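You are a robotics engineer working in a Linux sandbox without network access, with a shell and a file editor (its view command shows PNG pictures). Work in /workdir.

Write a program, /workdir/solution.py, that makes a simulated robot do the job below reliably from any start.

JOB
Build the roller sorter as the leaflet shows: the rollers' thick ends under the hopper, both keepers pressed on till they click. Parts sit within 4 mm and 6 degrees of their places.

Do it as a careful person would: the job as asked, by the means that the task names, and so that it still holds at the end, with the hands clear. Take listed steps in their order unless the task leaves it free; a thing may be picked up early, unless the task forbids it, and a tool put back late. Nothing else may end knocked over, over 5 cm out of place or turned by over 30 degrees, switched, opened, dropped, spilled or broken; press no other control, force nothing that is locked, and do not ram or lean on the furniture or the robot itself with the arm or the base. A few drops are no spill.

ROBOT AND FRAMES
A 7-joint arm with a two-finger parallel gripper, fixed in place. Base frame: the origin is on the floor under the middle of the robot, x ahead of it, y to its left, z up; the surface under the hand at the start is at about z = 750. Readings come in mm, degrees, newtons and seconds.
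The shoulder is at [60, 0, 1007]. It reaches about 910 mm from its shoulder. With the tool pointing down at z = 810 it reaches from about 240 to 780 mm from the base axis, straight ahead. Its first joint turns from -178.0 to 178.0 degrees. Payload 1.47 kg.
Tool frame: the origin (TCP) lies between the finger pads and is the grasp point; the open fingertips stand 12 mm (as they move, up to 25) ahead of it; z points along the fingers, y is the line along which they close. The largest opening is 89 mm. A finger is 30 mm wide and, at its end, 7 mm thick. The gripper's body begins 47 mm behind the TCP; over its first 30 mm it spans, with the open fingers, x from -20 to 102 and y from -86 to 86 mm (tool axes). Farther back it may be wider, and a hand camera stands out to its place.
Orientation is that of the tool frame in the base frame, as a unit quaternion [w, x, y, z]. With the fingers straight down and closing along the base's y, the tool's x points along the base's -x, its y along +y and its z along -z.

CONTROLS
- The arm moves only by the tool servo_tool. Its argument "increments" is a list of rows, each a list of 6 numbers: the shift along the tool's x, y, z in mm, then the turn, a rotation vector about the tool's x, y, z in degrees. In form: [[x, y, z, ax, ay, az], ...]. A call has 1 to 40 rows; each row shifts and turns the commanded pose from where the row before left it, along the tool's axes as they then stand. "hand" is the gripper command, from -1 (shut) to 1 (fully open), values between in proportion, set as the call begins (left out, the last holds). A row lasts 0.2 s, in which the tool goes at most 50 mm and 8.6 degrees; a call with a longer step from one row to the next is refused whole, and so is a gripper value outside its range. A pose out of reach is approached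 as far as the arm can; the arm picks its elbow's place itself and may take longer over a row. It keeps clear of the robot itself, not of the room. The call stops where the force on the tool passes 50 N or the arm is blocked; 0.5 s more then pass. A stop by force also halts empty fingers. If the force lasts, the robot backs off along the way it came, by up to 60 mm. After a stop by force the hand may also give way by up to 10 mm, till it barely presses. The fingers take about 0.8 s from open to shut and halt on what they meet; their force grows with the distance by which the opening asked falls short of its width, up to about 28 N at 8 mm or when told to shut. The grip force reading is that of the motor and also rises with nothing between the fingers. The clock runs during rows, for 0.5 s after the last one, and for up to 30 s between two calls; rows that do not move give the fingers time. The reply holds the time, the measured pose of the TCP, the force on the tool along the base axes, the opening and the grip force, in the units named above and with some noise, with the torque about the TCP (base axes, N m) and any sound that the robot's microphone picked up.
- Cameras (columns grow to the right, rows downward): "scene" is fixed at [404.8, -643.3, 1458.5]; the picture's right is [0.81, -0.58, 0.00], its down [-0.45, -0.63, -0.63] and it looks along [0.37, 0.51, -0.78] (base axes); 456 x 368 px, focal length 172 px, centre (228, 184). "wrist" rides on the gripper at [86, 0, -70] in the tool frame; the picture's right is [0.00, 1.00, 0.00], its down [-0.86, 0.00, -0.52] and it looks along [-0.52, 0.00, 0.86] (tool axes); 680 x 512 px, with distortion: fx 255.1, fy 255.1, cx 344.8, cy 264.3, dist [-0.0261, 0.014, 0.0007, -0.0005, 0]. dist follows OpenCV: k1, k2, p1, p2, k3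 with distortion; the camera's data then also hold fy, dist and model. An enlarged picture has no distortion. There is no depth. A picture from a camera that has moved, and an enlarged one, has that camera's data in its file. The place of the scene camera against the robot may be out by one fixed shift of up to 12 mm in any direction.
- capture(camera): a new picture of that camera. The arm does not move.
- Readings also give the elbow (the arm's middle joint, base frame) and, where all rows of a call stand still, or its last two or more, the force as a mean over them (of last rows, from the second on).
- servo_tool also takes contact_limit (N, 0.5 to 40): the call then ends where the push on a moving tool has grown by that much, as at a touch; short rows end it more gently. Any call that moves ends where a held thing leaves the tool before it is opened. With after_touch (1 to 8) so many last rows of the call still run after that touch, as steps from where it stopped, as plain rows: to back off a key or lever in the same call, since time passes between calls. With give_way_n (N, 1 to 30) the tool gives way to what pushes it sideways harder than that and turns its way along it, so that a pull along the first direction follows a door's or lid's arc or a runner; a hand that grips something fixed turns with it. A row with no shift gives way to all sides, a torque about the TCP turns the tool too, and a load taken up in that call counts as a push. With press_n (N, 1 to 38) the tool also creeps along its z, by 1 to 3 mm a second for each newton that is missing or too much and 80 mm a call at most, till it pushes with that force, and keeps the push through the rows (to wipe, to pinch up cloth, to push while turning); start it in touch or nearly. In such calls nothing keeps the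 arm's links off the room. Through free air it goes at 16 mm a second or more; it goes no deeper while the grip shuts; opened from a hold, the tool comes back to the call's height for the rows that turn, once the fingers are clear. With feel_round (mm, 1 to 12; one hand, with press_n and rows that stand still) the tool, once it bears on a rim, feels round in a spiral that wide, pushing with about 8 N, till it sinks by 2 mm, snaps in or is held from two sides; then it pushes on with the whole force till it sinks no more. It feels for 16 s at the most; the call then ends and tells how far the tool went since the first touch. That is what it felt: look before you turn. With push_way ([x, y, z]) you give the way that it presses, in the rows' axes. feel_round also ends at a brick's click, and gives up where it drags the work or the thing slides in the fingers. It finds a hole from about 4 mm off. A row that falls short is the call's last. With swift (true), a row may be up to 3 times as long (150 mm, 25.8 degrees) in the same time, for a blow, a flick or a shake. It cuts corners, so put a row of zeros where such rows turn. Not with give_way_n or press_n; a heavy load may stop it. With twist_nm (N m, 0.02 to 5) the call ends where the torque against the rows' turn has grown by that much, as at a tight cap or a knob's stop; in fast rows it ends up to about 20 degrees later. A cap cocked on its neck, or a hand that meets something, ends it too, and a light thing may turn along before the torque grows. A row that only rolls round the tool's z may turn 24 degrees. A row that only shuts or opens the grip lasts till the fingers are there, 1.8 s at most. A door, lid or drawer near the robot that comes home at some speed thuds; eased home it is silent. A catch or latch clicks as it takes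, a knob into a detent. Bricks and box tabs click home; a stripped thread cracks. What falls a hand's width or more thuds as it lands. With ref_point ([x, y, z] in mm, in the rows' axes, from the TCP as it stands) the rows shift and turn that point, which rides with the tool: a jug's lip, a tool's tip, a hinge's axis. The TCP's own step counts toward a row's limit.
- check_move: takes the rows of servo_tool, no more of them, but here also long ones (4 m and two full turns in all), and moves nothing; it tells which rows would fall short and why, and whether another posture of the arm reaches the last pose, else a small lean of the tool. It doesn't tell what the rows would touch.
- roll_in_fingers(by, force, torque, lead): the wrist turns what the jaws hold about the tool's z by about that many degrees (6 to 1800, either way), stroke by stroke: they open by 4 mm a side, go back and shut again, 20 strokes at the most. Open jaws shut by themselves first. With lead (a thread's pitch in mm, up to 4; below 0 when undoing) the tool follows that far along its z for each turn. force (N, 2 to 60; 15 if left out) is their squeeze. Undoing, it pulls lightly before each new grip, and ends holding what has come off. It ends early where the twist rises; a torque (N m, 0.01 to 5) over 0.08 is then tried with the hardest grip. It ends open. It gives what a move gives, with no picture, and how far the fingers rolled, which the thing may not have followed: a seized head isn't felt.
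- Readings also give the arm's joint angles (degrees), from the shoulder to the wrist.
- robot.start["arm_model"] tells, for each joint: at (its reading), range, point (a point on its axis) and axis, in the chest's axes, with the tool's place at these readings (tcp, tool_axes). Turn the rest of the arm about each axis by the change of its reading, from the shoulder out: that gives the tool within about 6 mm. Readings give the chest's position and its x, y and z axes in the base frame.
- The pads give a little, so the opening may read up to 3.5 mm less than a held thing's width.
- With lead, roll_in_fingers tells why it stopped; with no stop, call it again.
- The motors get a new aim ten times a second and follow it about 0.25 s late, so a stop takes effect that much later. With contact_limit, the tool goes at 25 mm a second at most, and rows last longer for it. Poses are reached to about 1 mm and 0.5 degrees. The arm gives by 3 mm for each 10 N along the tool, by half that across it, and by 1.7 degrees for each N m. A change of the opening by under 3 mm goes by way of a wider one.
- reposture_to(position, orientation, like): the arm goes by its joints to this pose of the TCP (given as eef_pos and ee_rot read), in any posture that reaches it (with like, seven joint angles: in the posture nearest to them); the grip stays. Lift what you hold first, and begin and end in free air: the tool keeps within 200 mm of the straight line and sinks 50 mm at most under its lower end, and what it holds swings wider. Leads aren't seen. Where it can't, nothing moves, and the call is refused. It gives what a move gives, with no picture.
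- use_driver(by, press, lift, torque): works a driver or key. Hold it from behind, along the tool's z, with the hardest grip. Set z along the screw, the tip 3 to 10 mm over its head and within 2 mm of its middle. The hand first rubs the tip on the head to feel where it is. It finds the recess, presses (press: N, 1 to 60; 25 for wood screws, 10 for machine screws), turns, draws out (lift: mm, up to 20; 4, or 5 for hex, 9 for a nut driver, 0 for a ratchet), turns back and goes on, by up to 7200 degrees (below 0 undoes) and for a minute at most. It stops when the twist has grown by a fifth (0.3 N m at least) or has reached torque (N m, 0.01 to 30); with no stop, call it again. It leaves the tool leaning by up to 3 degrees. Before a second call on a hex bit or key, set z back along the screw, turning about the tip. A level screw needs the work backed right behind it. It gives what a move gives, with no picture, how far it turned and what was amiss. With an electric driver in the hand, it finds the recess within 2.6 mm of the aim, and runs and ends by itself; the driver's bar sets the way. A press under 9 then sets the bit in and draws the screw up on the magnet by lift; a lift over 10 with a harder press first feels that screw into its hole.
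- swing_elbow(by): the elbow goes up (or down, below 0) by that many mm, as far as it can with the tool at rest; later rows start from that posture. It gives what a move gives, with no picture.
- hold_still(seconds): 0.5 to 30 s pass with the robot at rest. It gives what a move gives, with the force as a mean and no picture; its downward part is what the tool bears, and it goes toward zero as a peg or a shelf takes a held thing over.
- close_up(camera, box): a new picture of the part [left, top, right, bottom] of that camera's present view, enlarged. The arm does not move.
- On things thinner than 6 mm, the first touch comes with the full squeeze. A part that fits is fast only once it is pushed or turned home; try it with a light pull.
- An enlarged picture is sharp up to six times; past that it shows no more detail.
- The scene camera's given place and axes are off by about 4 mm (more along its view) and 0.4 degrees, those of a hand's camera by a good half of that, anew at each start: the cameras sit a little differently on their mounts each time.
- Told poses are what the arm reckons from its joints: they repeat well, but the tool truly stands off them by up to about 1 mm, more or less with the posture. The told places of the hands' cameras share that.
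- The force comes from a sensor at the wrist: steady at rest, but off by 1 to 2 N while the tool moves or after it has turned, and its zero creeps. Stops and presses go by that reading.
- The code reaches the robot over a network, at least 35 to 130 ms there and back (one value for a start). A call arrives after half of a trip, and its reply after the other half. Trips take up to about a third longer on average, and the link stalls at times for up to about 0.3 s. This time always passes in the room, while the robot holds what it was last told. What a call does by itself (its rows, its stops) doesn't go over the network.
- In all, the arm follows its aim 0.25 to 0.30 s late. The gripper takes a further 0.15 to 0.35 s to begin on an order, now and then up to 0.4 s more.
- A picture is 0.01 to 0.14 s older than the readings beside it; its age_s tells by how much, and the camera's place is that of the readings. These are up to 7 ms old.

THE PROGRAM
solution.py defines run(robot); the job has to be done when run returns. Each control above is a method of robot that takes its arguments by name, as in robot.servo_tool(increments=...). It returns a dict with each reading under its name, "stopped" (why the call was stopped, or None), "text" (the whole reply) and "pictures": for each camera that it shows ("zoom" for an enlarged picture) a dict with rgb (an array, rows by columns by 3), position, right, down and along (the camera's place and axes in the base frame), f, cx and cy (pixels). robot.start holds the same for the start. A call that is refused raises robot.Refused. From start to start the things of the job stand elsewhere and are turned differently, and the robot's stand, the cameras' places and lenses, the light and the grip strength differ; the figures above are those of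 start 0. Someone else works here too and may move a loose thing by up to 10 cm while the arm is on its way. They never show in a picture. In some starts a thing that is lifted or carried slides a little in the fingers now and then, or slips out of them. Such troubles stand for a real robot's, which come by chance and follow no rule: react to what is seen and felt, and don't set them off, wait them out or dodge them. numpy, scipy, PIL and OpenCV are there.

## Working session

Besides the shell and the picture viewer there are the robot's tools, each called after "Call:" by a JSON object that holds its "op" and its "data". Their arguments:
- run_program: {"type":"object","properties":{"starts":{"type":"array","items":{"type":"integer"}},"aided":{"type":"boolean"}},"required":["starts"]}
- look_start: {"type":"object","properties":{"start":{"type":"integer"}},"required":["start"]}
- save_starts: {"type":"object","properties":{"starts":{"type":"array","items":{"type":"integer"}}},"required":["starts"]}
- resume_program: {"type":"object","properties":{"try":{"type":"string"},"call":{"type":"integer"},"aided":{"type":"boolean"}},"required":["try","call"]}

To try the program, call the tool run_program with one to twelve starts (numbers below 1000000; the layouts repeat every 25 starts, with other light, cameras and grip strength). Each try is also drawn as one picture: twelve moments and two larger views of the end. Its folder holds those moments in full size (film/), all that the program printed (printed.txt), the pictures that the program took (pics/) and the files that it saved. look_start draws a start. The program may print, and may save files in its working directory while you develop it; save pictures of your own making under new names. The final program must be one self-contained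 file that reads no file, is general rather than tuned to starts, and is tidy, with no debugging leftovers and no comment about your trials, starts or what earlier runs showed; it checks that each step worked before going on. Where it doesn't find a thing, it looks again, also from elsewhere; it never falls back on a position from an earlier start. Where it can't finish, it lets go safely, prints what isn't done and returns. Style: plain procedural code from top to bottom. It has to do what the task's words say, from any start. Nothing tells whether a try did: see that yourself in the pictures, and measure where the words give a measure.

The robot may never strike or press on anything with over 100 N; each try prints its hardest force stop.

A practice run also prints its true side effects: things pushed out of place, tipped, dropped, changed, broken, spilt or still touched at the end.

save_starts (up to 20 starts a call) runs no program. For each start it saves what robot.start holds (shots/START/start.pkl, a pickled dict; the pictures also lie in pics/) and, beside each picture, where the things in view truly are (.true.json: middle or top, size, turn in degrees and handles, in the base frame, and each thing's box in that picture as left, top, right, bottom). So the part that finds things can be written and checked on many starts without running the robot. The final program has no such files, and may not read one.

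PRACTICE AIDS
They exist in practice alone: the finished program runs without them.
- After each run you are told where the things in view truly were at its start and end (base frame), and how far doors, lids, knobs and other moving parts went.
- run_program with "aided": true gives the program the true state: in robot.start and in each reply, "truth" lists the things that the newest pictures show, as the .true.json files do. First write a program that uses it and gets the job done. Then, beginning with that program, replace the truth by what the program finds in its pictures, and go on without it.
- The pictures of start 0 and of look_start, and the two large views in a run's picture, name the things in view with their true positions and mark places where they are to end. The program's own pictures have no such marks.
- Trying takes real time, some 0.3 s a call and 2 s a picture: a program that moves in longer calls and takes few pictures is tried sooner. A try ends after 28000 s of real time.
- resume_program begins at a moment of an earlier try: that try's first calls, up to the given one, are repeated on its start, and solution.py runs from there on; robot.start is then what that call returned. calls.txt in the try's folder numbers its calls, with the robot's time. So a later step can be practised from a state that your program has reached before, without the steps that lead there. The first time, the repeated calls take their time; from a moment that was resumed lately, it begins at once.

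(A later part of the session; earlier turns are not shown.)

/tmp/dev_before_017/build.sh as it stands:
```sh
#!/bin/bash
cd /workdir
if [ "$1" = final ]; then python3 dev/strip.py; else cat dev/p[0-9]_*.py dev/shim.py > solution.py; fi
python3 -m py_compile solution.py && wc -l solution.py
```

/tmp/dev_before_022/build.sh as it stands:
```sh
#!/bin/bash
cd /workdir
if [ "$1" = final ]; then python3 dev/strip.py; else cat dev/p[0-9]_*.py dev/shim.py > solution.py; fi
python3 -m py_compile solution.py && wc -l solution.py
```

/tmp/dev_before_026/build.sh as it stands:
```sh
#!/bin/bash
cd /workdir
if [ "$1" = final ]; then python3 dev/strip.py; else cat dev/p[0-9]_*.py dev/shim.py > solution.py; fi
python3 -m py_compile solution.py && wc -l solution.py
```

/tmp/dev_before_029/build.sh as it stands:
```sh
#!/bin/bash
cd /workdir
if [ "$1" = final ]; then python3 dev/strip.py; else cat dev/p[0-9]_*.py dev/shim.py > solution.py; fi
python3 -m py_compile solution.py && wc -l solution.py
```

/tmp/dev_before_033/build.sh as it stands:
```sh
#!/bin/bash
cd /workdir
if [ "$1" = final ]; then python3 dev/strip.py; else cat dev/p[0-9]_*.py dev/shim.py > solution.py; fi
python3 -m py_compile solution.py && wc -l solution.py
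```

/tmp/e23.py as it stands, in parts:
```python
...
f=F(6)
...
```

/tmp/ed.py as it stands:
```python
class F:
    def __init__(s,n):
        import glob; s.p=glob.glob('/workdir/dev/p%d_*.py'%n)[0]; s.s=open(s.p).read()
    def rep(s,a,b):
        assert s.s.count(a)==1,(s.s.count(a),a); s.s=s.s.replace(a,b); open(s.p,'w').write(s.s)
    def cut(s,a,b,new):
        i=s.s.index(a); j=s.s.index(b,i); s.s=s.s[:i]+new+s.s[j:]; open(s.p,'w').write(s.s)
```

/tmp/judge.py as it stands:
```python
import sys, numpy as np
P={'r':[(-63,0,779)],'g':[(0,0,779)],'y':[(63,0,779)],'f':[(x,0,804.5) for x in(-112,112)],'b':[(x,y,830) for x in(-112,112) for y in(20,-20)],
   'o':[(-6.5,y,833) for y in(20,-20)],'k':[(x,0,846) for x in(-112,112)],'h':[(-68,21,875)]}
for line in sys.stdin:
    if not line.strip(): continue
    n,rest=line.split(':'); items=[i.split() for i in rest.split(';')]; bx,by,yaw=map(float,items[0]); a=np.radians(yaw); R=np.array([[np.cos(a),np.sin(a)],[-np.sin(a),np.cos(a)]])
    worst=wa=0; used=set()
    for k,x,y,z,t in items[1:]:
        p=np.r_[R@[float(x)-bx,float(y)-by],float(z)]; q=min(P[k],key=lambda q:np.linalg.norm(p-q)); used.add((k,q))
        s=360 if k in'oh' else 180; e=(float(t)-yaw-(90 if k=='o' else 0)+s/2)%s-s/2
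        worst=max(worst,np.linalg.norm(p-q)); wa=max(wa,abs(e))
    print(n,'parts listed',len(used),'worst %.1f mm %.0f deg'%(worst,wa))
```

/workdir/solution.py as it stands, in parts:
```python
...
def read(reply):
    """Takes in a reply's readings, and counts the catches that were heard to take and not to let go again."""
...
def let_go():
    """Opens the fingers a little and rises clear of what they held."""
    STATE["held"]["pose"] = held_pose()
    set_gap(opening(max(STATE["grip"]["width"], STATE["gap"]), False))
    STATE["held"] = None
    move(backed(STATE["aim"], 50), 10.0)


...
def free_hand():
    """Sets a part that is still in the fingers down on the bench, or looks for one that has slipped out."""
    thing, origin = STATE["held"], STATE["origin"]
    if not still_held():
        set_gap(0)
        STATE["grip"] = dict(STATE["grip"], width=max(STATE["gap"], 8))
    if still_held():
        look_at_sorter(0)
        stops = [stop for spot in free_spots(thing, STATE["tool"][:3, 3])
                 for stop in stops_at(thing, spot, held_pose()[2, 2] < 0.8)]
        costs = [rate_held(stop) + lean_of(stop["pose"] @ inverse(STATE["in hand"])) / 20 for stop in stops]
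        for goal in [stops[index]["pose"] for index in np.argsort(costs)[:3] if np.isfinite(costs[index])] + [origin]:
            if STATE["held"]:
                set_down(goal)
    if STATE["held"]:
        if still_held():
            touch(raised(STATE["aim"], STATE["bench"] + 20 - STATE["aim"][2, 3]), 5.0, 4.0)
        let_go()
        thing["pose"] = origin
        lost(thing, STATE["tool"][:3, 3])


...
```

View /workdir/runs/035_start321/film.png

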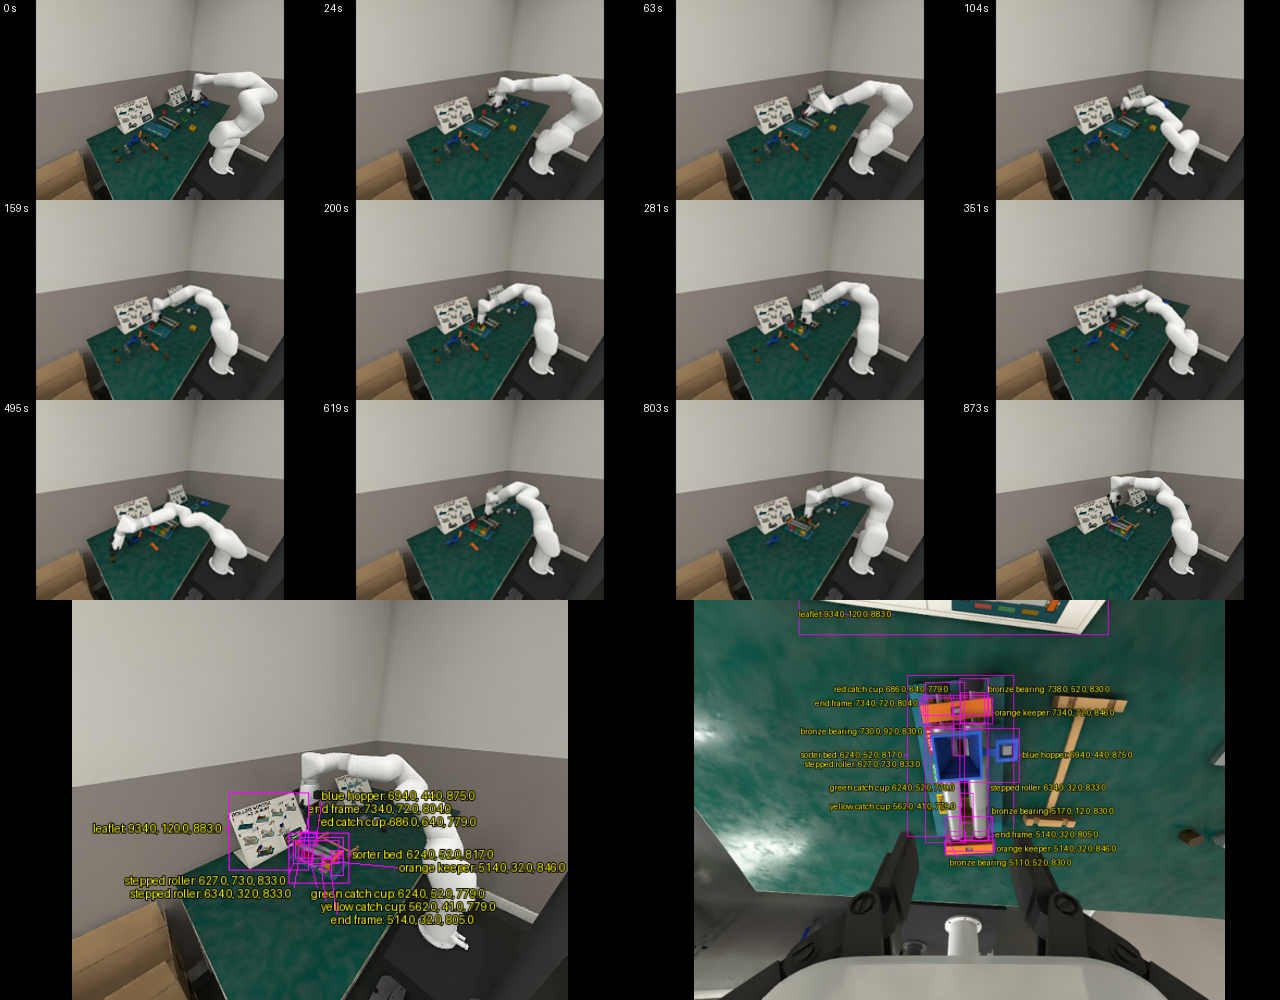

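```bash
cd /workdir; python3 - <<'E'
exec(open('/tmp/ed.py').read()); f=F(6)
f.rep('''STATE["aim"][2, 3]), 5.0, 4.0)
        let_go()
''','''STATE["aim"][2, 3]), 5.0, 4.0)
        else:
            print("The", thing["kind"], "slipped out of the fingers; looking for it.")
        let_go()
''')
E
dev/build.sh final; awk 'length>120' solution.py; diff /tmp/solution_035.py solution.py; cp solution.py /tmp/solution_036.py
```

```text
1933 solution.py
1677a1678,1679
>         else:
>             print("The", thing["kind"], "slipped out of the fingers; looking for it.")
```

Call:
{"op": "run_program", "data": {"starts": [411,412,414,415,416,417,418,419,420,422,423,424]}}

```text
start 411: the program ran to its end; ended at 774 s after 402 calls; force stops 0; side effects: none; picture: runs/036_start411/film.png
truly, at the start (base frame, mm): sorter bed middle [709.0, 108.0, 817.0], turned -108.0 degrees; red catch cup middle [407.0, -361.0, 771.0], turned -7.0 degrees; green catch cup middle [296.0, -155.0, 771.0], turned -55.0 degrees; yellow catch cup middle [556.0, -358.0, 771.0], turned 28.0 degrees; end frame middle [526.0, 267.0, 796.0], turned -95.0 degrees; bronze bearing middle [364.0, 474.0, 760.0], turned -81.0 degrees; bronze bearing middle [329.0, 288.0, 760.0], turned -137.0 degrees; end frame middle [542.0, 382.0, 796.0], turned -84.0 degrees; bronze bearing middle [484.0, 68.0, 760.0], turned -30.0 degrees; stepped roller middle [633.0, -163.0, 773.0], turned 99.0 degrees; stepped roller middle [643.0, -224.0, 773.0], turned 99.0 degrees; blue hopper middle [752.0, 349.0, 772.0], turned 59.0 degrees; orange keeper middle [502.0, 201.0, 756.0], turned 117.0 degrees; orange keeper middle [679.0, 459.0, 756.0], turned -180.0 degrees; roller rest middle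 [644.0, -192.0, 763.0], turned 9.0 degrees
truly, at the end (base frame, mm): sorter bed middle [709.0, 108.0, 817.0], turned -108.0 degrees; red catch cup middle [728.0, 167.0, 779.0], turned -108.0 degrees; green catch cup middle [709.0, 107.0, 779.0], turned 72.0 degrees; yellow catch cup middle [689.0, 48.0, 779.0], turned 72.0 degrees; end frame middle [744.0, 215.0, 804.0], turned -108.0 degrees; bronze bearing middle [655.0, 8.0, 830.0], turned -108.0 degrees; bronze bearing middle [694.0, -4.0, 830.0], turned 72.0 degrees; end frame middle [674.0, 2.0, 805.0], turned -108.0 degrees; bronze bearing middle [724.0, 221.0, 830.0], turned -108.0 degrees; bronze bearing middle [763.0, 208.0, 830.0], turned -108.0 degrees; stepped roller middle [731.0, 109.0, 833.0], turned -18.0 degrees; stepped roller middle [691.0, 122.0, 833.0], turned -18.0 degrees; blue hopper middle [749.0, 166.0, 875.0], turned -108.0 degrees; orange keeper middle [744.0, 215.0, 846.0], turned 71.0 degrees; orange keeper middle [674.0, 2.0, 846.0], turned 72.0 degrees; leaflet middle [934.0, 70.0, 883.0], turned -90.0 degrees
truly, parts that move: second cardboard box left flap turns from -90 (shut) to 60 (open) degrees: 7 at the start, 7 to 7 on the way, 7 at the end; second cardboard box back flap turns from -90 (shut) to 60 (open) degrees: 4.2 at the start, 4.2 to 4.2 on the way, 4.2 at the end
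The sorter is built.

start 412: the program ran to its end; ended at 928 s after 476 calls; force stops 0; side effects: none; picture: runs/036_start412/film.png
truly, at the start (base frame, mm): sorter bed middle [563.0, 4.0, 817.0], turned 1.0 degrees; red catch cup middle [487.0, -363.0, 771.0], turned 119.0 degrees; green catch cup middle [455.0, -148.0, 771.0], turned 87.0 degrees; yellow catch cup middle [643.0, -350.0, 771.0], turned -16.0 degrees; end frame middle [534.0, 272.0, 796.0], turned -110.0 degrees; bronze bearing middle [419.0, 338.0, 760.0], turned 118.0 degrees; bronze bearing middle [622.0, 126.0, 760.0], turned 124.0 degrees; end frame middle [502.0, 328.0, 796.0], turned -97.0 degrees; bronze bearing middle [536.0, 191.0, 760.0], turned 71.0 degrees; stepped roller middle [674.0, -139.0, 773.0], turned 80.0 degrees; stepped roller middle [663.0, -200.0, 773.0], turned 80.0 degrees; blue hopper middle [746.0, 337.0, 772.0], turned -29.0 degrees; orange keeper middle [627.0, 331.0, 756.0], turned 151.0 degrees; orange keeper middle [734.0, 171.0, 756.0], turned 85.0 degrees
truly, at the end (base frame, mm): sorter bed middle [563.0, 4.0, 817.0], turned 1.0 degrees; red catch cup middle [500.0, 4.0, 779.0], turned 1.0 degrees; green catch cup middle [563.0, 3.0, 779.0], turned -179.0 degrees; yellow catch cup middle [626.0, 4.0, 779.0], turned 1.0 degrees; end frame middle [451.0, 3.0, 804.0], turned -179.0 degrees; bronze bearing middle [676.0, 25.0, 830.0], turned -179.0 degrees; end frame middle [675.0, 5.0, 805.0], turned -179.0 degrees; bronze bearing middle [676.0, -15.0, 830.0], turned -179.0 degrees; stepped roller middle [558.0, 25.0, 833.0], turned 91.0 degrees; stepped roller middle [558.0, -17.0, 833.0], turned 91.0 degrees; blue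 hopper middle [495.0, 24.0, 875.0], turned 1.0 degrees; orange keeper middle [675.0, 5.0, 846.0], turned -179.0 degrees; orange keeper middle [451.0, 3.0, 846.0], turned -179.0 degrees; roller rest middle [675.0, -171.0, 763.0], turned -10.0 degrees; leaflet middle [916.0, 139.0, 883.0], turned -89.0 degrees
truly, parts that move: second cardboard box left flap turns from -90 (shut) to 60 (open) degrees: 7 at the start, 7 to 7 on the way, 7 at the end; second cardboard box back flap turns from -90 (shut) to 60 (open) degrees: 4.2 at the start, 4.2 to 4.2 on the way, 4.2 at the end
The frame slipped out of the fingers; looking for it.
The keeper slipped out of the fingers; looking for it.
The sorter is built.

start 414: the program ran to its end; ended at 780 s after 407 calls; force stops 0; side effects: none; picture: runs/036_start414/film.png
truly, at the start (base frame, mm): sorter bed middle [432.0, 23.0, 817.0], turned 49.0 degrees; red catch cup middle [560.0, -503.0, 771.0], turned 177.0 degrees; green catch cup middle [493.0, -405.0, 771.0], turned 18.0 degrees; yellow catch cup middle [663.0, -445.0, 771.0], turned 22.0 degrees; end frame middle [478.0, 217.0, 796.0], turned -101.0 degrees; bronze bearing middle [776.0, 435.0, 760.0], turned -171.0 degrees; bronze bearing middle [391.0, 273.0, 760.0], turned -76.0 degrees; end frame middle [563.0, 302.0, 796.0], turned -123.0 degrees; bronze bearing middle [581.0, 223.0, 760.0], turned -24.0 degrees; bronze bearing middle [661.0, 351.0, 760.0], turned 143.0 degrees; stepped roller middle [520.0, -194.0, 773.0], turned 89.0 degrees; stepped roller middle [519.0, -256.0, 773.0], turned 89.0 degrees; blue hopper middle [675.0, 187.0, 772.0], turned -116.0 degrees; orange keeper middle [678.0, -45.0, 756.0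], turned 77.0 degrees; orange keeper middle [421.0, 460.0, 756.0], turned -144.0 degrees; roller rest middle [526.0, -224.0, 763.0], turned -1.0 degrees
truly, at the end (base frame, mm): sorter bed middle [431.0, 23.0, 817.0], turned 49.0 degrees; red catch cup middle [389.0, -24.0, 779.0], turned -131.0 degrees; green catch cup middle [431.0, 23.0, 779.0], turned 49.0 degrees; yellow catch cup middle [473.0, 71.0, 779.0], turned -131.0 degrees; end frame middle [358.0, -61.0, 804.0], turned -131.0 degrees; bronze bearing middle [521.0, 95.0, 830.0], turned 49.0 degrees; end frame middle [505.0, 108.0, 805.0], turned -131.0 degrees; bronze bearing middle [373.0, -75.0, 830.0], turned -131.0 degrees; bronze bearing middle [489.0, 121.0, 830.0], turned 49.0 degrees; stepped roller middle [411.0, 32.0, 833.0], turned 139.0 degrees; stepped roller middle [443.0, 6.0, 833.0], turned 139.0 degrees; blue hopper middle [371.0, -15.0, 875.0], turned 49.0 degrees; orange keeper middle [358.0, -61.0, 846.0], turned 49.0 degrees; orange keeper middle [505.0, 108.0, 846.0], turned -130.0 degrees; roller rest middle [526.0, -225.0, 763.0], turned -1.0 degrees
truly, parts that move: second cardboard box left flap turns from -90 (shut) to 60 (open) degrees: 7 at the start, 7 to 7 on the way, 7 at the end
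The sorter is built.

start 415: the program ran to its end; ended at 723 s after 407 calls; force stops 0; side effects: none; picture: runs/036_start415/film.png
truly, at the start (base frame, mm): sorter bed middle [591.0, 87.0, 817.0], turned -98.0 degrees; red catch cup middle [704.0, -312.0, 771.0], turned -123.0 degrees; green catch cup middle [360.0, -63.0, 771.0], turned 103.0 degrees; yellow catch cup middle [505.0, -308.0, 771.0], turned 98.0 degrees; end frame middle [530.0, 295.0, 796.0], turned -102.0 degrees; bronze bearing middle [338.0, 387.0, 760.0], turned 50.0 degrees; bronze bearing middle [729.0, 231.0, 760.0], turned -16.0 degrees; end frame middle [483.0, 417.0, 796.0], turned -96.0 degrees; bronze bearing middle [422.0, 237.0, 760.0], turned -96.0 degrees; bronze bearing middle [628.0, 318.0, 760.0], turned -43.0 degrees; stepped roller middle [609.0, -149.0, 773.0], turned 95.0 degrees; stepped roller middle [614.0, -211.0, 773.0], turned 95.0 degrees; blue hopper middle [699.0, 424.0, 772.0], turned 41.0 degrees; orange keeper middle [754.0, 143.0, 756.0], turned -88.0 degrees; orange keeper middle [432.0, 67.0, 756.0], turned -20.0 degrees; roller rest middle [618.0, -179.0, 763.0], turned 5.0 degrees
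truly, at the end (base frame, mm): sorter bed middle [591.0, 87.0, 817.0], turned -98.0 degrees; red catch cup middle [600.0, 149.0, 779.0], turned -98.0 degrees; green catch cup middle [590.0, 86.0, 779.0], turned -98.0 degrees; yellow catch cup middle [583.0, 25.0, 779.0], turned -97.0 degrees; end frame middle [606.0, 197.0, 804.0], turned -98.0 degrees; bronze bearing middle [556.0, -22.0, 830.0], turned -98.0 degrees; bronze bearing middle [626.0, 194.0, 830.0], turned -98.0 degrees; end frame middle [576.0, -24.0, 805.0], turned -98.0 degrees; bronze bearing middle [596.0, -27.0, 830.0], turned -98.0 degrees; bronze bearing middle [586.0, 200.0, 830.0], turned -98.0 degrees; stepped roller middle [612.0, 90.0, 833.0], turned -8.0 degrees; stepped roller middle [571.0, 96.0, 833.0], turned -8.0 degrees; blue hopper middle [621.0, 151.0, 875.0], turned -98.0 degrees; orange keeper middle [606.0, 197.0, 846.0], turned -97.0 degrees; orange keeper middle [576.0, -24.0, 846.0], turned -97.0 degrees; leaflet middle [934.0, 120.0, 883.0], turned -90.0 degrees
truly, parts that move: second cardboard box left flap turns from -90 (shut) to 60 (open) degrees: 7 at the start, 7 to 7 on the way, 7 at the end
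The bearing slipped out of the fingers; looking for it.
The sorter is built.

start 416: the program ran to its end; ended at 732 s after 396 calls; force stops 0; side effects: none; picture: runs/036_start416/film.png
truly, at the start (base frame, mm): sorter bed middle [491.0, 66.0, 817.0], turned 19.0 degrees; red catch cup middle [489.0, -449.0, 771.0], turned -36.0 degrees; green catch cup middle [311.0, -277.0, 771.0], turned -137.0 degrees; yellow catch cup middle [471.0, -276.0, 771.0], turned 111.0 degrees; end frame middle [546.0, 228.0, 796.0], turned -98.0 degrees; bronze bearing middle [432.0, 352.0, 760.0], turned -173.0 degrees; bronze bearing middle [782.0, 238.0, 760.0], turned 82.0 degrees; end frame middle [563.0, 308.0, 796.0], turned -95.0 degrees; bronze bearing middle [494.0, 410.0, 760.0], turned 56.0 degrees; bronze bearing middle [435.0, 289.0, 760.0], turned -103.0 degrees; stepped roller middle [616.0, -118.0, 773.0], turned 100.0 degrees; stepped roller middle [626.0, -179.0, 773.0], turned 100.0 degrees; blue hopper middle [633.0, 402.0, 772.0], turned 130.0 degrees; orange keeper middle [737.0, 65.0, 756.0], turned 154.0 degrees; orange keeper middle [695.0, 233.0, 756.0], turned 7.0 degrees
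truly, at the end (base frame, mm): sorter bed middle [491.0, 66.0, 817.0], turned 19.0 degrees; red catch cup middle [431.0, 46.0, 779.0], turned 19.0 degrees; green catch cup middle [492.0, 67.0, 779.0], turned 19.0 degrees; yellow catch cup middle [551.0, 86.0, 779.0], turned -161.0 degrees; end frame middle [598.0, 102.0, 805.0], turned -161.0 degrees; bronze bearing middle [591.0, 122.0, 830.0], turned -161.0 degrees; end frame middle [385.0, 30.0, 804.0], turned -161.0 degrees; bronze bearing middle [604.0, 83.0, 830.0], turned 19.0 degrees; stepped roller middle [479.0, 84.0, 833.0], turned 109.0 degrees; stepped roller middle [493.0, 45.0, 833.0], turned 109.0 degrees; blue hopper middle [421.0, 64.0, 875.0], turned 19.0 degrees; orange keeper middle [385.0, 30.0, 846.0], turned 19.0 degrees; orange keeper middle [598.0, 102.0, 846.0], turned 19.0 degrees; roller rest middle [627.0, -147.0, 763.0], turned 10.0 degrees; leaflet middle [918.0, 57.0, 883.0], turned -89.0 degrees
truly, parts that move: second cardboard box left flap turns from -90 (shut) to 60 (open) degrees: 7 at the start, 7 to 7 on the way, 7 at the end
The sorter is built.

start 417: the program ran to its end; ended at 738 s after 385 calls; force stops 0; side effects: none; picture: runs/036_start417/film.png
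truly, at the start (base frame, mm): sorter bed middle [653.0, -46.0, 817.0], turned 116.0 degrees; red catch cup middle [755.0, -430.0, 771.0], turned -161.0 degrees; green catch cup middle [536.0, -452.0, 771.0], turned 79.0 degrees; yellow catch cup middle [413.0, -273.0, 771.0], turned -39.0 degrees; end frame middle [410.0, 42.0, 796.0], turned -106.0 degrees; bronze bearing middle [682.0, 198.0, 760.0], turned -8.0 degrees; bronze bearing middle [721.0, 405.0, 760.0], turned 139.0 degrees; end frame middle [551.0, 195.0, 796.0], turned -110.0 degrees; bronze bearing middle [437.0, 103.0, 760.0], turned -63.0 degrees; bronze bearing middle [561.0, 341.0, 760.0], turned -9.0 degrees; stepped roller middle [656.0, -250.0, 773.0], turned 88.0 degrees; stepped roller middle [653.0, -312.0, 773.0], turned 88.0 degrees; blue hopper middle [458.0, 348.0, 772.0], turned 150.0 degrees; orange keeper middle [349.0, 148.0, 756.0], turned 159.0 degrees; orange keeper middle [821.0, 308.0, 756.0], turned -133.0 degrees
truly, at the end (base frame, mm): sorter bed middle [654.0, -46.0, 817.0], turned 116.0 degrees; red catch cup middle [681.0, -103.0, 779.0], turned 116.0 degrees; green catch cup middle [654.0, -47.0, 779.0], turned 116.0 degrees; yellow catch cup middle [625.0, 10.0, 779.0], turned -64.0 degrees; end frame middle [703.0, -147.0, 804.0], turned -64.0 degrees; bronze bearing middle [685.0, -156.0, 830.0], turned -64.0 degrees; bronze bearing middle [623.0, 63.0, 830.0], turned 116.0 degrees; end frame middle [604.0, 54.0, 805.0], turned -64.0 degrees; bronze bearing middle [722.0, -138.0, 830.0], turned -64.0 degrees; bronze bearing middle [586.0, 45.0, 830.0], turned -64.0 degrees; stepped roller middle [638.0, -62.0, 833.0], turned -154.0 degrees; stepped roller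 middle [675.0, -42.0, 833.0], turned -154.0 degrees; blue hopper middle [665.0, -116.0, 875.0], turned 116.0 degrees; orange keeper middle [703.0, -147.0, 846.0], turned 116.0 degrees; orange keeper middle [604.0, 54.0, 846.0], turned -64.0 degrees; leaflet middle [907.0, -5.0, 883.0], turned -89.0 degrees
truly, parts that move: second cardboard box left flap turns from -90 (shut) to 60 (open) degrees: 7 at the start, 7 to 7 on the way, 7 at the end
The sorter is built.

start 418: the program ran to its end; ended at 836 s after 455 calls; force stops 0; side effects: none; picture: runs/036_start418/film.png
truly, at the start (base frame, mm): sorter bed middle [551.0, -46.0, 817.0], turned -17.0 degrees; red catch cup middle [736.0, -515.0, 771.0], turned 97.0 degrees; green catch cup middle [378.0, -226.0, 771.0], turned 160.0 degrees; yellow catch cup middle [510.0, -523.0, 771.0], turned -123.0 degrees; end frame middle [536.0, 113.0, 796.0], turned -103.0 degrees; bronze bearing middle [764.0, 196.0, 760.0], turned 100.0 degrees; bronze bearing middle [662.0, 155.0, 760.0], turned -15.0 degrees; end frame middle [527.0, 187.0, 796.0], turned -89.0 degrees; bronze bearing middle [749.0, 136.0, 760.0], turned 17.0 degrees; bronze bearing middle [295.0, 68.0, 760.0], turned -58.0 degrees; stepped roller middle [660.0, -288.0, 773.0], turned 60.0 degrees; stepped roller middle [629.0, -342.0, 773.0], turned 60.0 degrees; blue hopper middle [789.0, 288.0, 772.0], turned 87.0 degrees; orange keeper middle [522.0, 305.0, 756.0], turned -121.0 degrees; orange keeper middle [743.0, 27.0, 756.0], turned -171.0 degrees
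truly, at the end (base frame, mm): sorter bed middle [551.0, -46.0, 817.0], turned -17.0 degrees; red catch cup middle [491.0, -28.0, 779.0], turned 163.0 degrees; green catch cup middle [551.0, -47.0, 779.0], turned 163.0 degrees; yellow catch cup middle [611.0, -65.0, 779.0], turned -17.0 degrees; end frame middle [444.0, -13.0, 804.0], turned -17.0 degrees; bronze bearing middle [652.0, -98.0, 830.0], turned 163.0 degrees; end frame middle [658.0, -79.0, 805.0], turned -17.0 degrees; bronze bearing middle [664.0, -60.0, 830.0], turned 163.0 degrees; stepped roller middle [551.0, -25.0, 833.0], turned 73.0 degrees; stepped roller middle [539.0, -63.0, 833.0], turned 73.0 degrees; blue hopper middle [492.0, -7.0, 875.0], turned -17.0 degrees; orange keeper middle [658.0, -79.0, 846.0], turned 163.0 degrees; orange keeper middle [444.0, -13.0, 846.0], turned 164.0 degrees; leaflet middle [931.0, -13.0, 883.0], turned -90.0 degrees; roller rest middle [650.0, -318.0, 763.0], turned -30.0 degrees
truly, parts that move: second cardboard box left flap turns from -90 (shut) to 60 (open) degrees: 7 at the start, 7 to 7 on the way, 7 at the end
The frame slipped out of the fingers; looking for it.
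The bearing slipped out of the fingers; looking for it.
The sorter is built.

start 419: the program ran to its end; ended at 672 s after 396 calls; force stops 0; side effects: none; picture: runs/036_start419/film.png
truly, at the start (base frame, mm): sorter bed middle [434.0, -76.0, 817.0], turned -46.0 degrees; red catch cup middle [779.0, -462.0, 771.0], turned -138.0 degrees; green catch cup middle [396.0, -414.0, 771.0], turned -30.0 degrees; yellow catch cup middle [599.0, -450.0, 771.0], turned -59.0 degrees; end frame middle [500.0, 122.0, 796.0], turned -100.0 degrees; bronze bearing middle [539.0, 266.0, 760.0], turned 83.0 degrees; bronze bearing middle [669.0, 227.0, 760.0], turned -7.0 degrees; end frame middle [532.0, 216.0, 796.0], turned -81.0 degrees; bronze bearing middle [375.0, 111.0, 760.0], turned -171.0 degrees; bronze bearing middle [753.0, 120.0, 760.0], turned -122.0 degrees; stepped roller middle [663.0, -286.0, 773.0], turned 90.0 degrees; stepped roller middle [663.0, -348.0, 773.0], turned 90.0 degrees; blue hopper middle [804.0, 324.0, 772.0], turned 148.0 degrees; orange keeper middle [687.0, -146.0, 756.0], turned 15.0 degrees; orange keeper middle [702.0, 18.0, 756.0], turned 99.0 degrees
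truly, at the end (base frame, mm): sorter bed middle [434.0, -76.0, 817.0], turned -47.0 degrees; red catch cup middle [391.0, -31.0, 779.0], turned -47.0 degrees; green catch cup middle [433.0, -76.0, 779.0], turned -47.0 degrees; yellow catch cup middle [476.0, -122.0, 779.0], turned -47.0 degrees; end frame middle [357.0, 5.0, 804.0], turned -47.0 degrees; bronze bearing middle [496.0, -171.0, 830.0], turned -47.0 degrees; end frame middle [511.0, -157.0, 805.0], turned -47.0 degrees; bronze bearing middle [526.0, -143.0, 830.0], turned 133.0 degrees; stepped roller middle [445.0, -57.0, 833.0], turned 43.0 degrees; stepped roller middle [414.0, -85.0, 833.0], turned 43.0 degrees; blue hopper middle [402.0, -13.0, 875.0], turned -46.0 degrees; orange keeper middle [511.0, -157.0, 846.0], turned -47.0 degrees; orange keeper middle [357.0, 5.0, 846.0], turned 133.0 degrees; roller rest middle [669.0, -317.0, 763.0], turned 0.0 degrees
truly, parts that move: second cardboard box left flap turns from -90 (shut) to 60 (open) degrees: 7 at the start, 7 to 7 on the way, 7 at the end
The sorter is built.

start 420: the program ran to its end; ended at 673 s after 369 calls; force stops 0; side effects: none; picture: runs/036_start420/film.png
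truly, at the start (base frame, mm): sorter bed middle [655.0, -22.0, 817.0], turned -20.0 degrees; red catch cup middle [521.0, -438.0, 771.0], turned 117.0 degrees; green catch cup middle [368.0, -360.0, 771.0], turned -103.0 degrees; yellow catch cup middle [422.0, -152.0, 771.0], turned -75.0 degrees; end frame middle [620.0, 129.0, 796.0], turned -89.0 degrees; bronze bearing middle [445.0, 105.0, 760.0], turned 114.0 degrees; bronze bearing middle [362.0, -17.0, 760.0], turned -95.0 degrees; end frame middle [585.0, 258.0, 796.0], turned -80.0 degrees; bronze bearing middle [597.0, 403.0, 760.0], turned 162.0 degrees; bronze bearing middle [620.0, 336.0, 760.0], turned 123.0 degrees; stepped roller middle [679.0, -184.0, 773.0], turned 93.0 degrees; stepped roller middle [682.0, -246.0, 773.0], turned 93.0 degrees; blue hopper middle [777.0, 227.0, 772.0], turned -5.0 degrees; orange keeper middle [675.0, 248.0, 756.0], turned 164.0 degrees; orange keeper middle [481.0, 279.0, 756.0], turned 147.0 degrees
truly, at the end (base frame, mm): sorter bed middle [654.0, -22.0, 817.0], turned -20.0 degrees; red catch cup middle [595.0, 0.0, 779.0], turned -21.0 degrees; green catch cup middle [654.0, -23.0, 779.0], turned -20.0 degrees; yellow catch cup middle [713.0, -44.0, 779.0], turned -20.0 degrees; end frame middle [549.0, 17.0, 804.0], turned -20.0 degrees; end frame middle [759.0, -61.0, 805.0], turned 160.0 degrees; bronze bearing middle [753.0, -80.0, 830.0], turned 160.0 degrees; bronze bearing middle [766.0, -41.0, 830.0], turned 160.0 degrees; stepped roller middle [656.0, 0.0, 833.0], turned 70.0 degrees; stepped roller middle [641.0, -38.0, 833.0], turned 70.0 degrees; blue hopper middle [597.0, 21.0, 875.0], turned -20.0 degrees; orange keeper middle [549.0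, 17.0, 846.0], turned 160.0 degrees; orange keeper middle [759.0, -61.0, 846.0], turned 160.0 degrees; leaflet middle [934.0, -30.0, 883.0], turned -90.0 degrees; roller rest middle [687.0, -214.0, 763.0], turned 3.0 degrees
truly, parts that move: second cardboard box left flap turns from -90 (shut) to 60 (open) degrees: 7 at the start, 7 to 7 on the way, 7 at the end
The sorter is built.

start 422: the program ran to its end; ended at 704 s after 400 calls; force stops 0; side effects: none; picture: runs/036_start422/film.png
truly, at the start (base frame, mm): sorter bed middle [499.0, -5.0, 817.0], turned -165.0 degrees; red catch cup middle [384.0, -321.0, 771.0], turned -130.0 degrees; green catch cup middle [745.0, -157.0, 771.0], turned 138.0 degrees; yellow catch cup middle [553.0, -426.0, 771.0], turned 37.0 degrees; end frame middle [656.0, 251.0, 796.0], turned -122.0 degrees; bronze bearing middle [522.0, 420.0, 760.0], turned -90.0 degrees; bronze bearing middle [323.0, 241.0, 760.0], turned -172.0 degrees; end frame middle [507.0, 218.0, 796.0], turned -99.0 degrees; bronze bearing middle [491.0, 301.0, 760.0], turned -5.0 degrees; bronze bearing middle [672.0, 335.0, 760.0], turned -172.0 degrees; stepped roller middle [618.0, -243.0, 773.0], turned 92.0 degrees; stepped roller middle [620.0, -305.0, 773.0], turned 92.0 degrees; blue hopper middle [780.0, 399.0, 772.0], turned 46.0 degrees; orange keeper middle [638.0, 149.0, 756.0], turned 107.0 degrees; orange keeper middle [424.0, 151.0, 756.0], turned -96.0 degrees
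truly, at the end (base frame, mm): sorter bed middle [499.0, -5.0, 817.0], turned -165.0 degrees; red catch cup middle [560.0, 11.0, 779.0], turned 15.0 degrees; green catch cup middle [498.0, -5.0, 779.0], turned -165.0 degrees; yellow catch cup middle [438.0, -22.0, 779.0], turned 15.0 degrees; end frame middle [391.0, -34.0, 805.0], turned -165.0 degrees; bronze bearing middle [385.0, -15.0, 830.0], turned -165.0 degrees; bronze bearing middle [396.0, -54.0, 830.0], turned 15.0 degrees; end frame middle [607.0, 24.0, 804.0], turned -165.0 degrees; bronze bearing middle [613.0, 4.0, 830.0], turned -165.0 degrees; bronze bearing middle [602.0, 44.0, 830.0], turned 15.0 degrees; stepped roller middle [511.0, -23.0, 833.0], turned -75.0 degrees; stepped roller middle [500.0, 17.0, 833.0], turned -75.0 degrees; blue hopper middle [570.0, -8.0, 875.0], turned -165.0 degrees; orange keeper middle [607.0, 24.0, 846.0], turned -165.0 degrees; orange keeper middle [391.0, -34.0, 846.0], turned -165.0 degrees; roller rest middle [626.0, -273.0, 763.0], turned 2.0 degrees
truly, parts that move: second cardboard box left flap turns from -90 (shut) to 60 (open) degrees: 7 at the start, 7 to 7 on the way, 7 at the end
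The sorter is built.

start 423: the program ran to its end; ended at 800 s after 419 calls; force stops 0; side effects: none; picture: runs/036_start423/film.png
truly, at the start (base frame, mm): sorter bed middle [619.0, 49.0, 817.0], turned -90.0 degrees; red catch cup middle [426.0, -341.0, 771.0], turned 104.0 degrees; green catch cup middle [454.0, -24.0, 771.0], turned 15.0 degrees; yellow catch cup middle [496.0, -458.0, 771.0], turned -36.0 degrees; end frame middle [481.0, 153.0, 796.0], turned -76.0 degrees; bronze bearing middle [755.0, 85.0, 760.0], turned -138.0 degrees; bronze bearing middle [749.0, 380.0, 760.0], turned -166.0 degrees; end frame middle [427.0, 262.0, 796.0], turned -92.0 degrees; bronze bearing middle [566.0, 416.0, 760.0], turned 146.0 degrees; bronze bearing middle [435.0, 392.0, 760.0], turned -81.0 degrees; stepped roller middle [679.0, -193.0, 773.0], turned 96.0 degrees; stepped roller middle [685.0, -254.0, 773.0], turned 96.0 degrees; blue hopper middle [630.0, 272.0, 772.0], turned 158.0 degrees; orange keeper middle [712.0, 457.0, 756.0], turned 99.0 degrees; orange keeper middle [782.0, 247.0, 756.0], turned -24.0 degrees; roller rest middle [688.0, -222.0, 763.0], turned 6.0 degrees
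truly, at the end (base frame, mm): sorter bed middle [619.0, 49.0, 817.0], turned -90.0 degrees; red catch cup middle [619.0, 112.0, 779.0], turned -90.0 degrees; green catch cup middle [620.0, 48.0, 779.0], turned 90.0 degrees; yellow catch cup middle [618.0, -14.0, 779.0], turned -90.0 degrees; end frame middle [620.0, 161.0, 804.0], turned -90.0 degrees; bronze bearing middle [640.0, 160.0, 830.0], turned -90.0 degrees; bronze bearing middle [639.0, -64.0, 830.0], turned 90.0 degrees; end frame middle [619.0, -63.0, 805.0], turned -90.0 degrees; bronze bearing middle [599.0, 161.0, 830.0], turned 90.0 degrees; bronze bearing middle [598.0, -63.0, 830.0], turned -90.0 degrees; stepped roller middle [640.0, 55.0, 833.0], turned 0.0 degrees; stepped roller middle [599.0, 56.0, 833.0], turned 0.0 degrees; blue hopper middle [640.0, 117.0, 875.0], turned -90.0 degrees; orange keeper middle [619.0, -63.0, 846.0], turned 90.0 degrees; orange keeper middle [620.0, 161.0, 846.0], turned -90.0 degrees; leaflet middle [934.0, 20.0, 883.0], turned -90.0 degrees
truly, parts that move: second cardboard box left flap turns from -90 (shut) to 60 (open) degrees: 7 at the start, 7 to 7 on the way, 7 at the end
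The sorter is built.

start 424: the program ran to its end; ended at 1001 s after 495 calls; force stops 0; side effects: none; picture: runs/036_start424/film.png
truly, at the start (base frame, mm): sorter bed middle [583.0, 25.0, 817.0], turned 170.0 degrees; red catch cup middle [703.0, -451.0, 771.0], turned -173.0 degrees; green catch cup middle [418.0, -328.0, 771.0], turned 6.0 degrees; yellow catch cup middle [356.0, -50.0, 771.0], turned -154.0 degrees; end frame middle [577.0, 176.0, 796.0], turned -100.0 degrees; bronze bearing middle [568.0, 438.0, 760.0], turned 118.0 degrees; bronze bearing middle [359.0, 346.0, 760.0], turned 80.0 degrees; end frame middle [550.0, 274.0, 796.0], turned -108.0 degrees; bronze bearing middle [582.0, 370.0, 760.0], turned -24.0 degrees; bronze bearing middle [476.0, 381.0, 760.0], turned 70.0 degrees; stepped roller middle [647.0, -168.0, 773.0], turned 109.0 degrees; stepped roller middle [667.0, -227.0, 773.0], turned 109.0 degrees; blue hopper middle [728.0, 205.0, 772.0], turned 123.0 degrees; orange keeper middle [419.0, 176.0, 756.0], turned -39.0 degrees; orange keeper middle [785.0, 39.0, 756.0], turned 160.0 degrees
truly, at the end (base frame, mm): sorter bed middle [583.0, 25.0, 817.0], turned 170.0 degrees; red catch cup middle [645.0, 14.0, 779.0], turned 171.0 degrees; green catch cup middle [583.0, 26.0, 779.0], turned -10.0 degrees; yellow catch cup middle [521.0, 36.0, 779.0], turned 170.0 degrees; end frame middle [693.0, 5.0, 804.0], turned -10.0 degrees; bronze bearing middle [477.0, 64.0, 830.0], turned 170.0 degrees; bronze bearing middle [470.0, 24.0, 830.0], turned 170.0 degrees; end frame middle [473.0, 44.0, 805.0], turned -10.0 degrees; bronze bearing middle [697.0, 25.0, 830.0], turned 170.0 degrees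; bronze bearing middle [690.0, -15.0, 830.0], turned 170.0 degrees; stepped roller middle [587.0, 4.0, 833.0], turned -100.0 degrees; stepped roller middle [594.0, 43.0, 833.0], turned -100.0 degrees; blue hopper middle [646.0, -7.0, 875.0], turned 170.0 degrees; orange keeper middle [473.0, 44.0, 846.0], turned -10.0 degrees; orange keeper middle [693.0, 5.0, 846.0], turned 170.0 degrees; leaflet middle [923.0, 40.0, 883.0], turned -90.0 degrees
truly, parts that move: second cardboard box left flap turns from -90 (shut) to 60 (open) degrees: 7 at the start, 7 to 7 on the way, 7 at the end
The bearing slipped out of the fingers; looking for it.
The bearing slipped out of the fingers; looking for it.
The keeper slipped out of the fingers; looking for it.
The sorter is built.
```

```bash
cd /workdir; python3 /tmp/judge.py <<'E'
411:709 108 -108;r 728 167 779 -108;g 709 107 779 72;y 689 48 779 72;f 744 215 804 -108;b 655 8 830 -108;b 694 -4 830 72;f 674 2 805 -108;b 724 221 830 -108;b 763 208 830 -108;o 731 109 833 -18;o 691 122 833 -18;h 749 166 875 -108;k 744 215 846 71;k 674 2 846 72
412:563 4 1;r 500 4 779 1;g 563 3 779 -179;y 626 4 779 1;f 451 3 804 -179;b 676 25 830 -179;f 675 5 805 -179;b 676 -15 830 -179;o 558 25 833 91;o 558 -17 833 91;h 495 24 875 1;k 675 5 846 -179;k 451 3 846 -179
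414:431 23 49;r 389 -24 779 -131;g 431 23 779 49;y 473 71 779 -131;f 358 -61 804 -131;b 521 95 830 49;f 505 108 805 -131;b 373 -75 830 -131;b 489 121 830 49;o 411 32 833 139;o 443 6 833 139;h 371 -15 875 49;k 358 -61 846 49;k 505 108 846 -130
415:591 87 -98;r 600 149 779 -98;g 590 86 779 -98;y 583 25 779 -97;f 606 197 804 -98;b 556 -22 830 -98;b 626 194 830 -98;f 576 -24 805 -98;b 596 -27 830 -98;b 586 200 830 -98;o 612 90 833 -8;o 571 96 833 -8;h 621 151 875 -98;k 606 197 846 -97;k 576 -24 846 -97
416:491 66 19;r 431 46 779 19;g 492 67 779 19;y 551 86 779 -161;f 598 102 805 -161;b 591 122 830 -161;f 385 30 804 -161;b 604 83 830 19;o 479 84 833 109;o 493 45 833 109;h 421 64 875 19;k 385 30 846 19;k 598 102 846 19
417:654 -46 116;r 681 -103 779 116;g 654 -47 779 116;y 625 10 779 -64;f 703 -147 804 -64;b 685 -156 830 -64;b 623 63 830 116;f 604 54 805 -64;b 722 -138 830 -64;b 586 45 830 -64;o 638 -62 833 -154;o 675 -42 833 -154;h 665 -116 875 116;k 703 -147 846 116;k 604 54 846 -64
418:551 -46 -17;r 491 -28 779 163;g 551 -47 779 163;y 611 -65 779 -17;f 444 -13 804 -17;b 652 -98 830 163;f 658 -79 805 -17;b 664 -60 830 163;o 551 -25 833 73;o 539 -63 833 73;h 492 -7 875 -17;k 658 -79 846 163;k 444 -13 846 164
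419:434 -76 -47;r 391 -31 779 -47;g 433 -76 779 -47;y 476 -122 779 -47;f 357 5 804 -47;b 496 -171 830 -47;f 511 -157 805 -47;b 526 -143 830 133;o 445 -57 833 43;o 414 -85 833 43;h 402 -13 875 -46;k 511 -157 846 -47;k 357 5 846 133
420:654 -22 -20;r 595 0 779 -21;g 654 -23 779 -20;y 713 -44 779 -20;f 549 17 804 -20;f 759 -61 805 160;b 753 -80 830 160;b 766 -41 830 160;o 656 0 833 70;o 641 -38 833 70;h 597 21 875 -20;k 549 17 846 160;k 759 -61 846 160
422:499 -5 -165;r 560 11 779 15;g 498 -5 779 -165;y 438 -22 779 15;f 391 -34 805 -165;b 385 -15 830 -165;b 396 -54 830 15;f 607 24 804 -165;b 613 4 830 -165;b 602 44 830 15;o 511 -23 833 -75;o 500 17 833 -75;h 570 -8 875 -165;k 607 24 846 -165;k 391 -34 846 -165
423:619 49 -90;r 619 112 779 -90;g 620 48 779 90;y 618 -14 779 -90;f 620 161 804 -90;b 640 160 830 -90;b 639 -64 830 90;f 619 -63 805 -90;b 599 161 830 90;b 598 -63 830 -90;o 640 55 833 0;o 599 56 833 0;h 640 117 875 -90;k 619 -63 846 90;k 620 161 846 -90
424:583 25 170;r 645 14 779 171;g 583 26 779 -10;y 521 36 779 170;f 693 5 804 -10;b 477 64 830 170;b 470 24 830 170;f 473 44 805 -10;b 697 25 830 170;b 690 -15 830 170;o 587 4 833 -100;o 594 43 833 -100;h 646 -7 875 170;k 473 44 846 -10;k 693 5 846 170
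E
cmp solution.py runs/036_start424/solution.py && echo "same as tested"; grep -n -i "note(\|# dev\|open(\|pickle\|truth\|trial\|sleep" solution.py; grep -n "^import\|^from\|print(" solution.py; cat runs/036_*/printed.txt | grep -c slipped
```

```text
411 parts listed 14 worst 1.9 mm 1 deg
412 parts listed 12 worst 2.2 mm 0 deg
414 parts listed 13 worst 1.6 mm 1 deg
415 parts listed 14 worst 1.4 mm 1 deg
416 parts listed 12 worst 1.6 mm 0 deg
417 parts listed 14 worst 1.6 mm 0 deg
418 parts listed 12 worst 1.0 mm 1 deg
419 parts listed 12 worst 1.6 mm 1 deg
420 parts listed 12 worst 1.6 mm 1 deg
422 parts listed 14 worst 1.0 mm 0 deg
423 parts listed 14 worst 1.4 mm 0 deg
424 parts listed 14 worst 1.3 mm 1 deg
same as tested
8:import itertools
10:import cv2
11:import numpy as np
12:from scipy.optimize import least_squares
13:from scipy.spatial import ConvexHull, cKDTree
14:from scipy.spatial.distance import cdist
15:from scipy.spatial.transform import Rotation
1679:            print("The", thing["kind"], "slipped out of the fingers; looking for it.")
1901:        print("The robot refused a call:", refusal)
1919:        print("Not done: the bed was not found, so nothing is built.")
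1922:    print("Not done: " + ", ".join(undone) if undone else "The sorter is built.")
8
```

View /workdir/runs/036_start424/film.png

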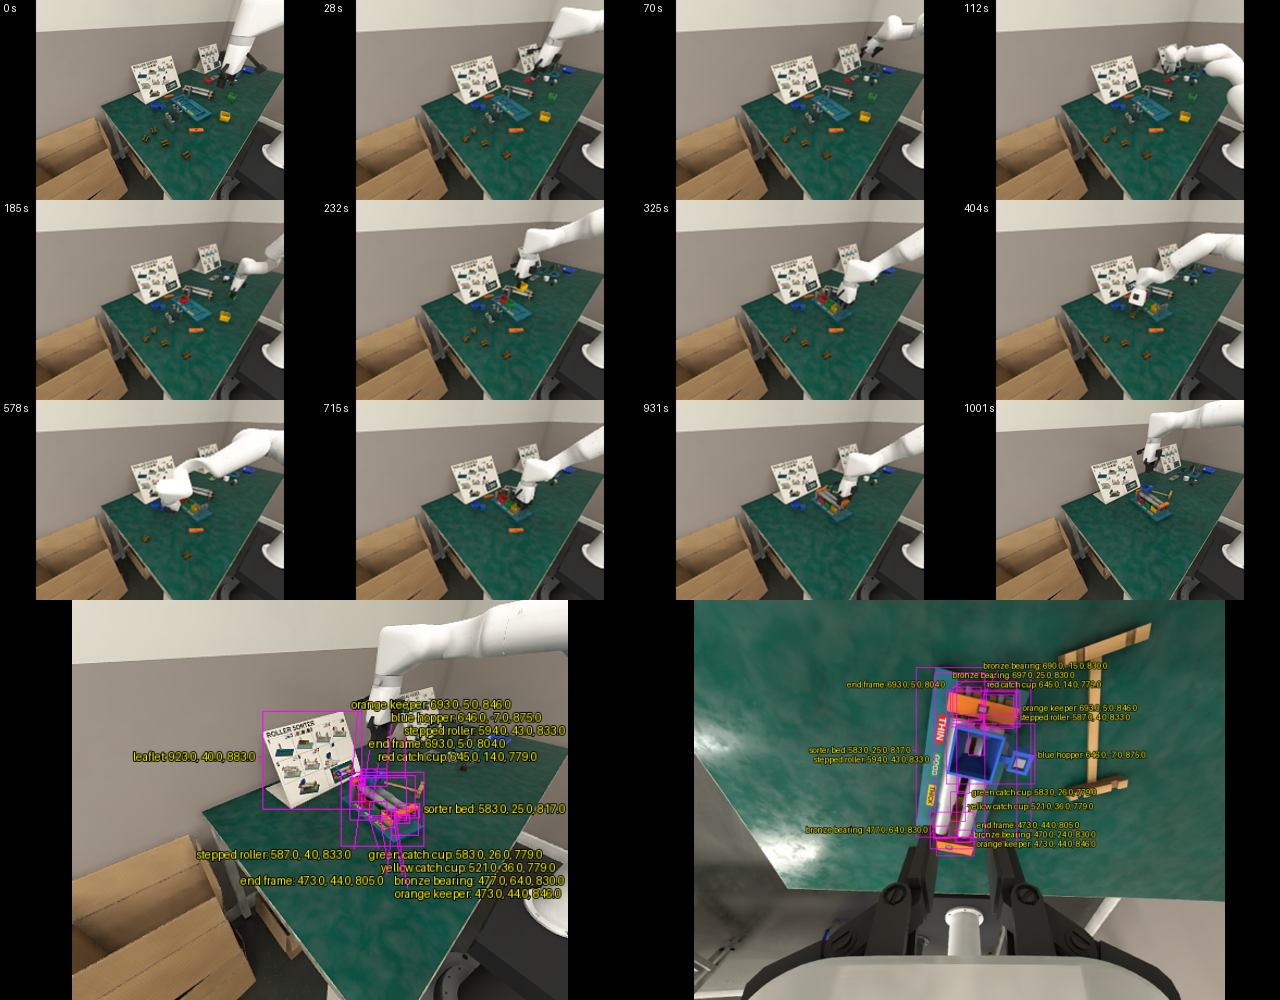

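```bash
cd /workdir && for f in runs/036_*/solution.py; do cmp solution.py "$f" && echo "same as $f"; done; python3 -m py_compile solution.py && echo compiles; wc -l solution.py; grep -nE "open\(|pickle|\.load\(|imread|truth|imwrite|\.save\(" solution.py || echo "no file access or aids"
```

```text
same as runs/036_start411/solution.py
same as runs/036_start412/solution.py
same as runs/036_start414/solution.py
same as runs/036_start415/solution.py
same as runs/036_start416/solution.py
same as runs/036_start417/solution.py
same as runs/036_start418/solution.py
same as runs/036_start419/solution.py
same as runs/036_start420/solution.py
same as runs/036_start422/solution.py
same as runs/036_start423/solution.py
same as runs/036_start424/solution.py
compiles
1933 solution.py
no file access or aids
```

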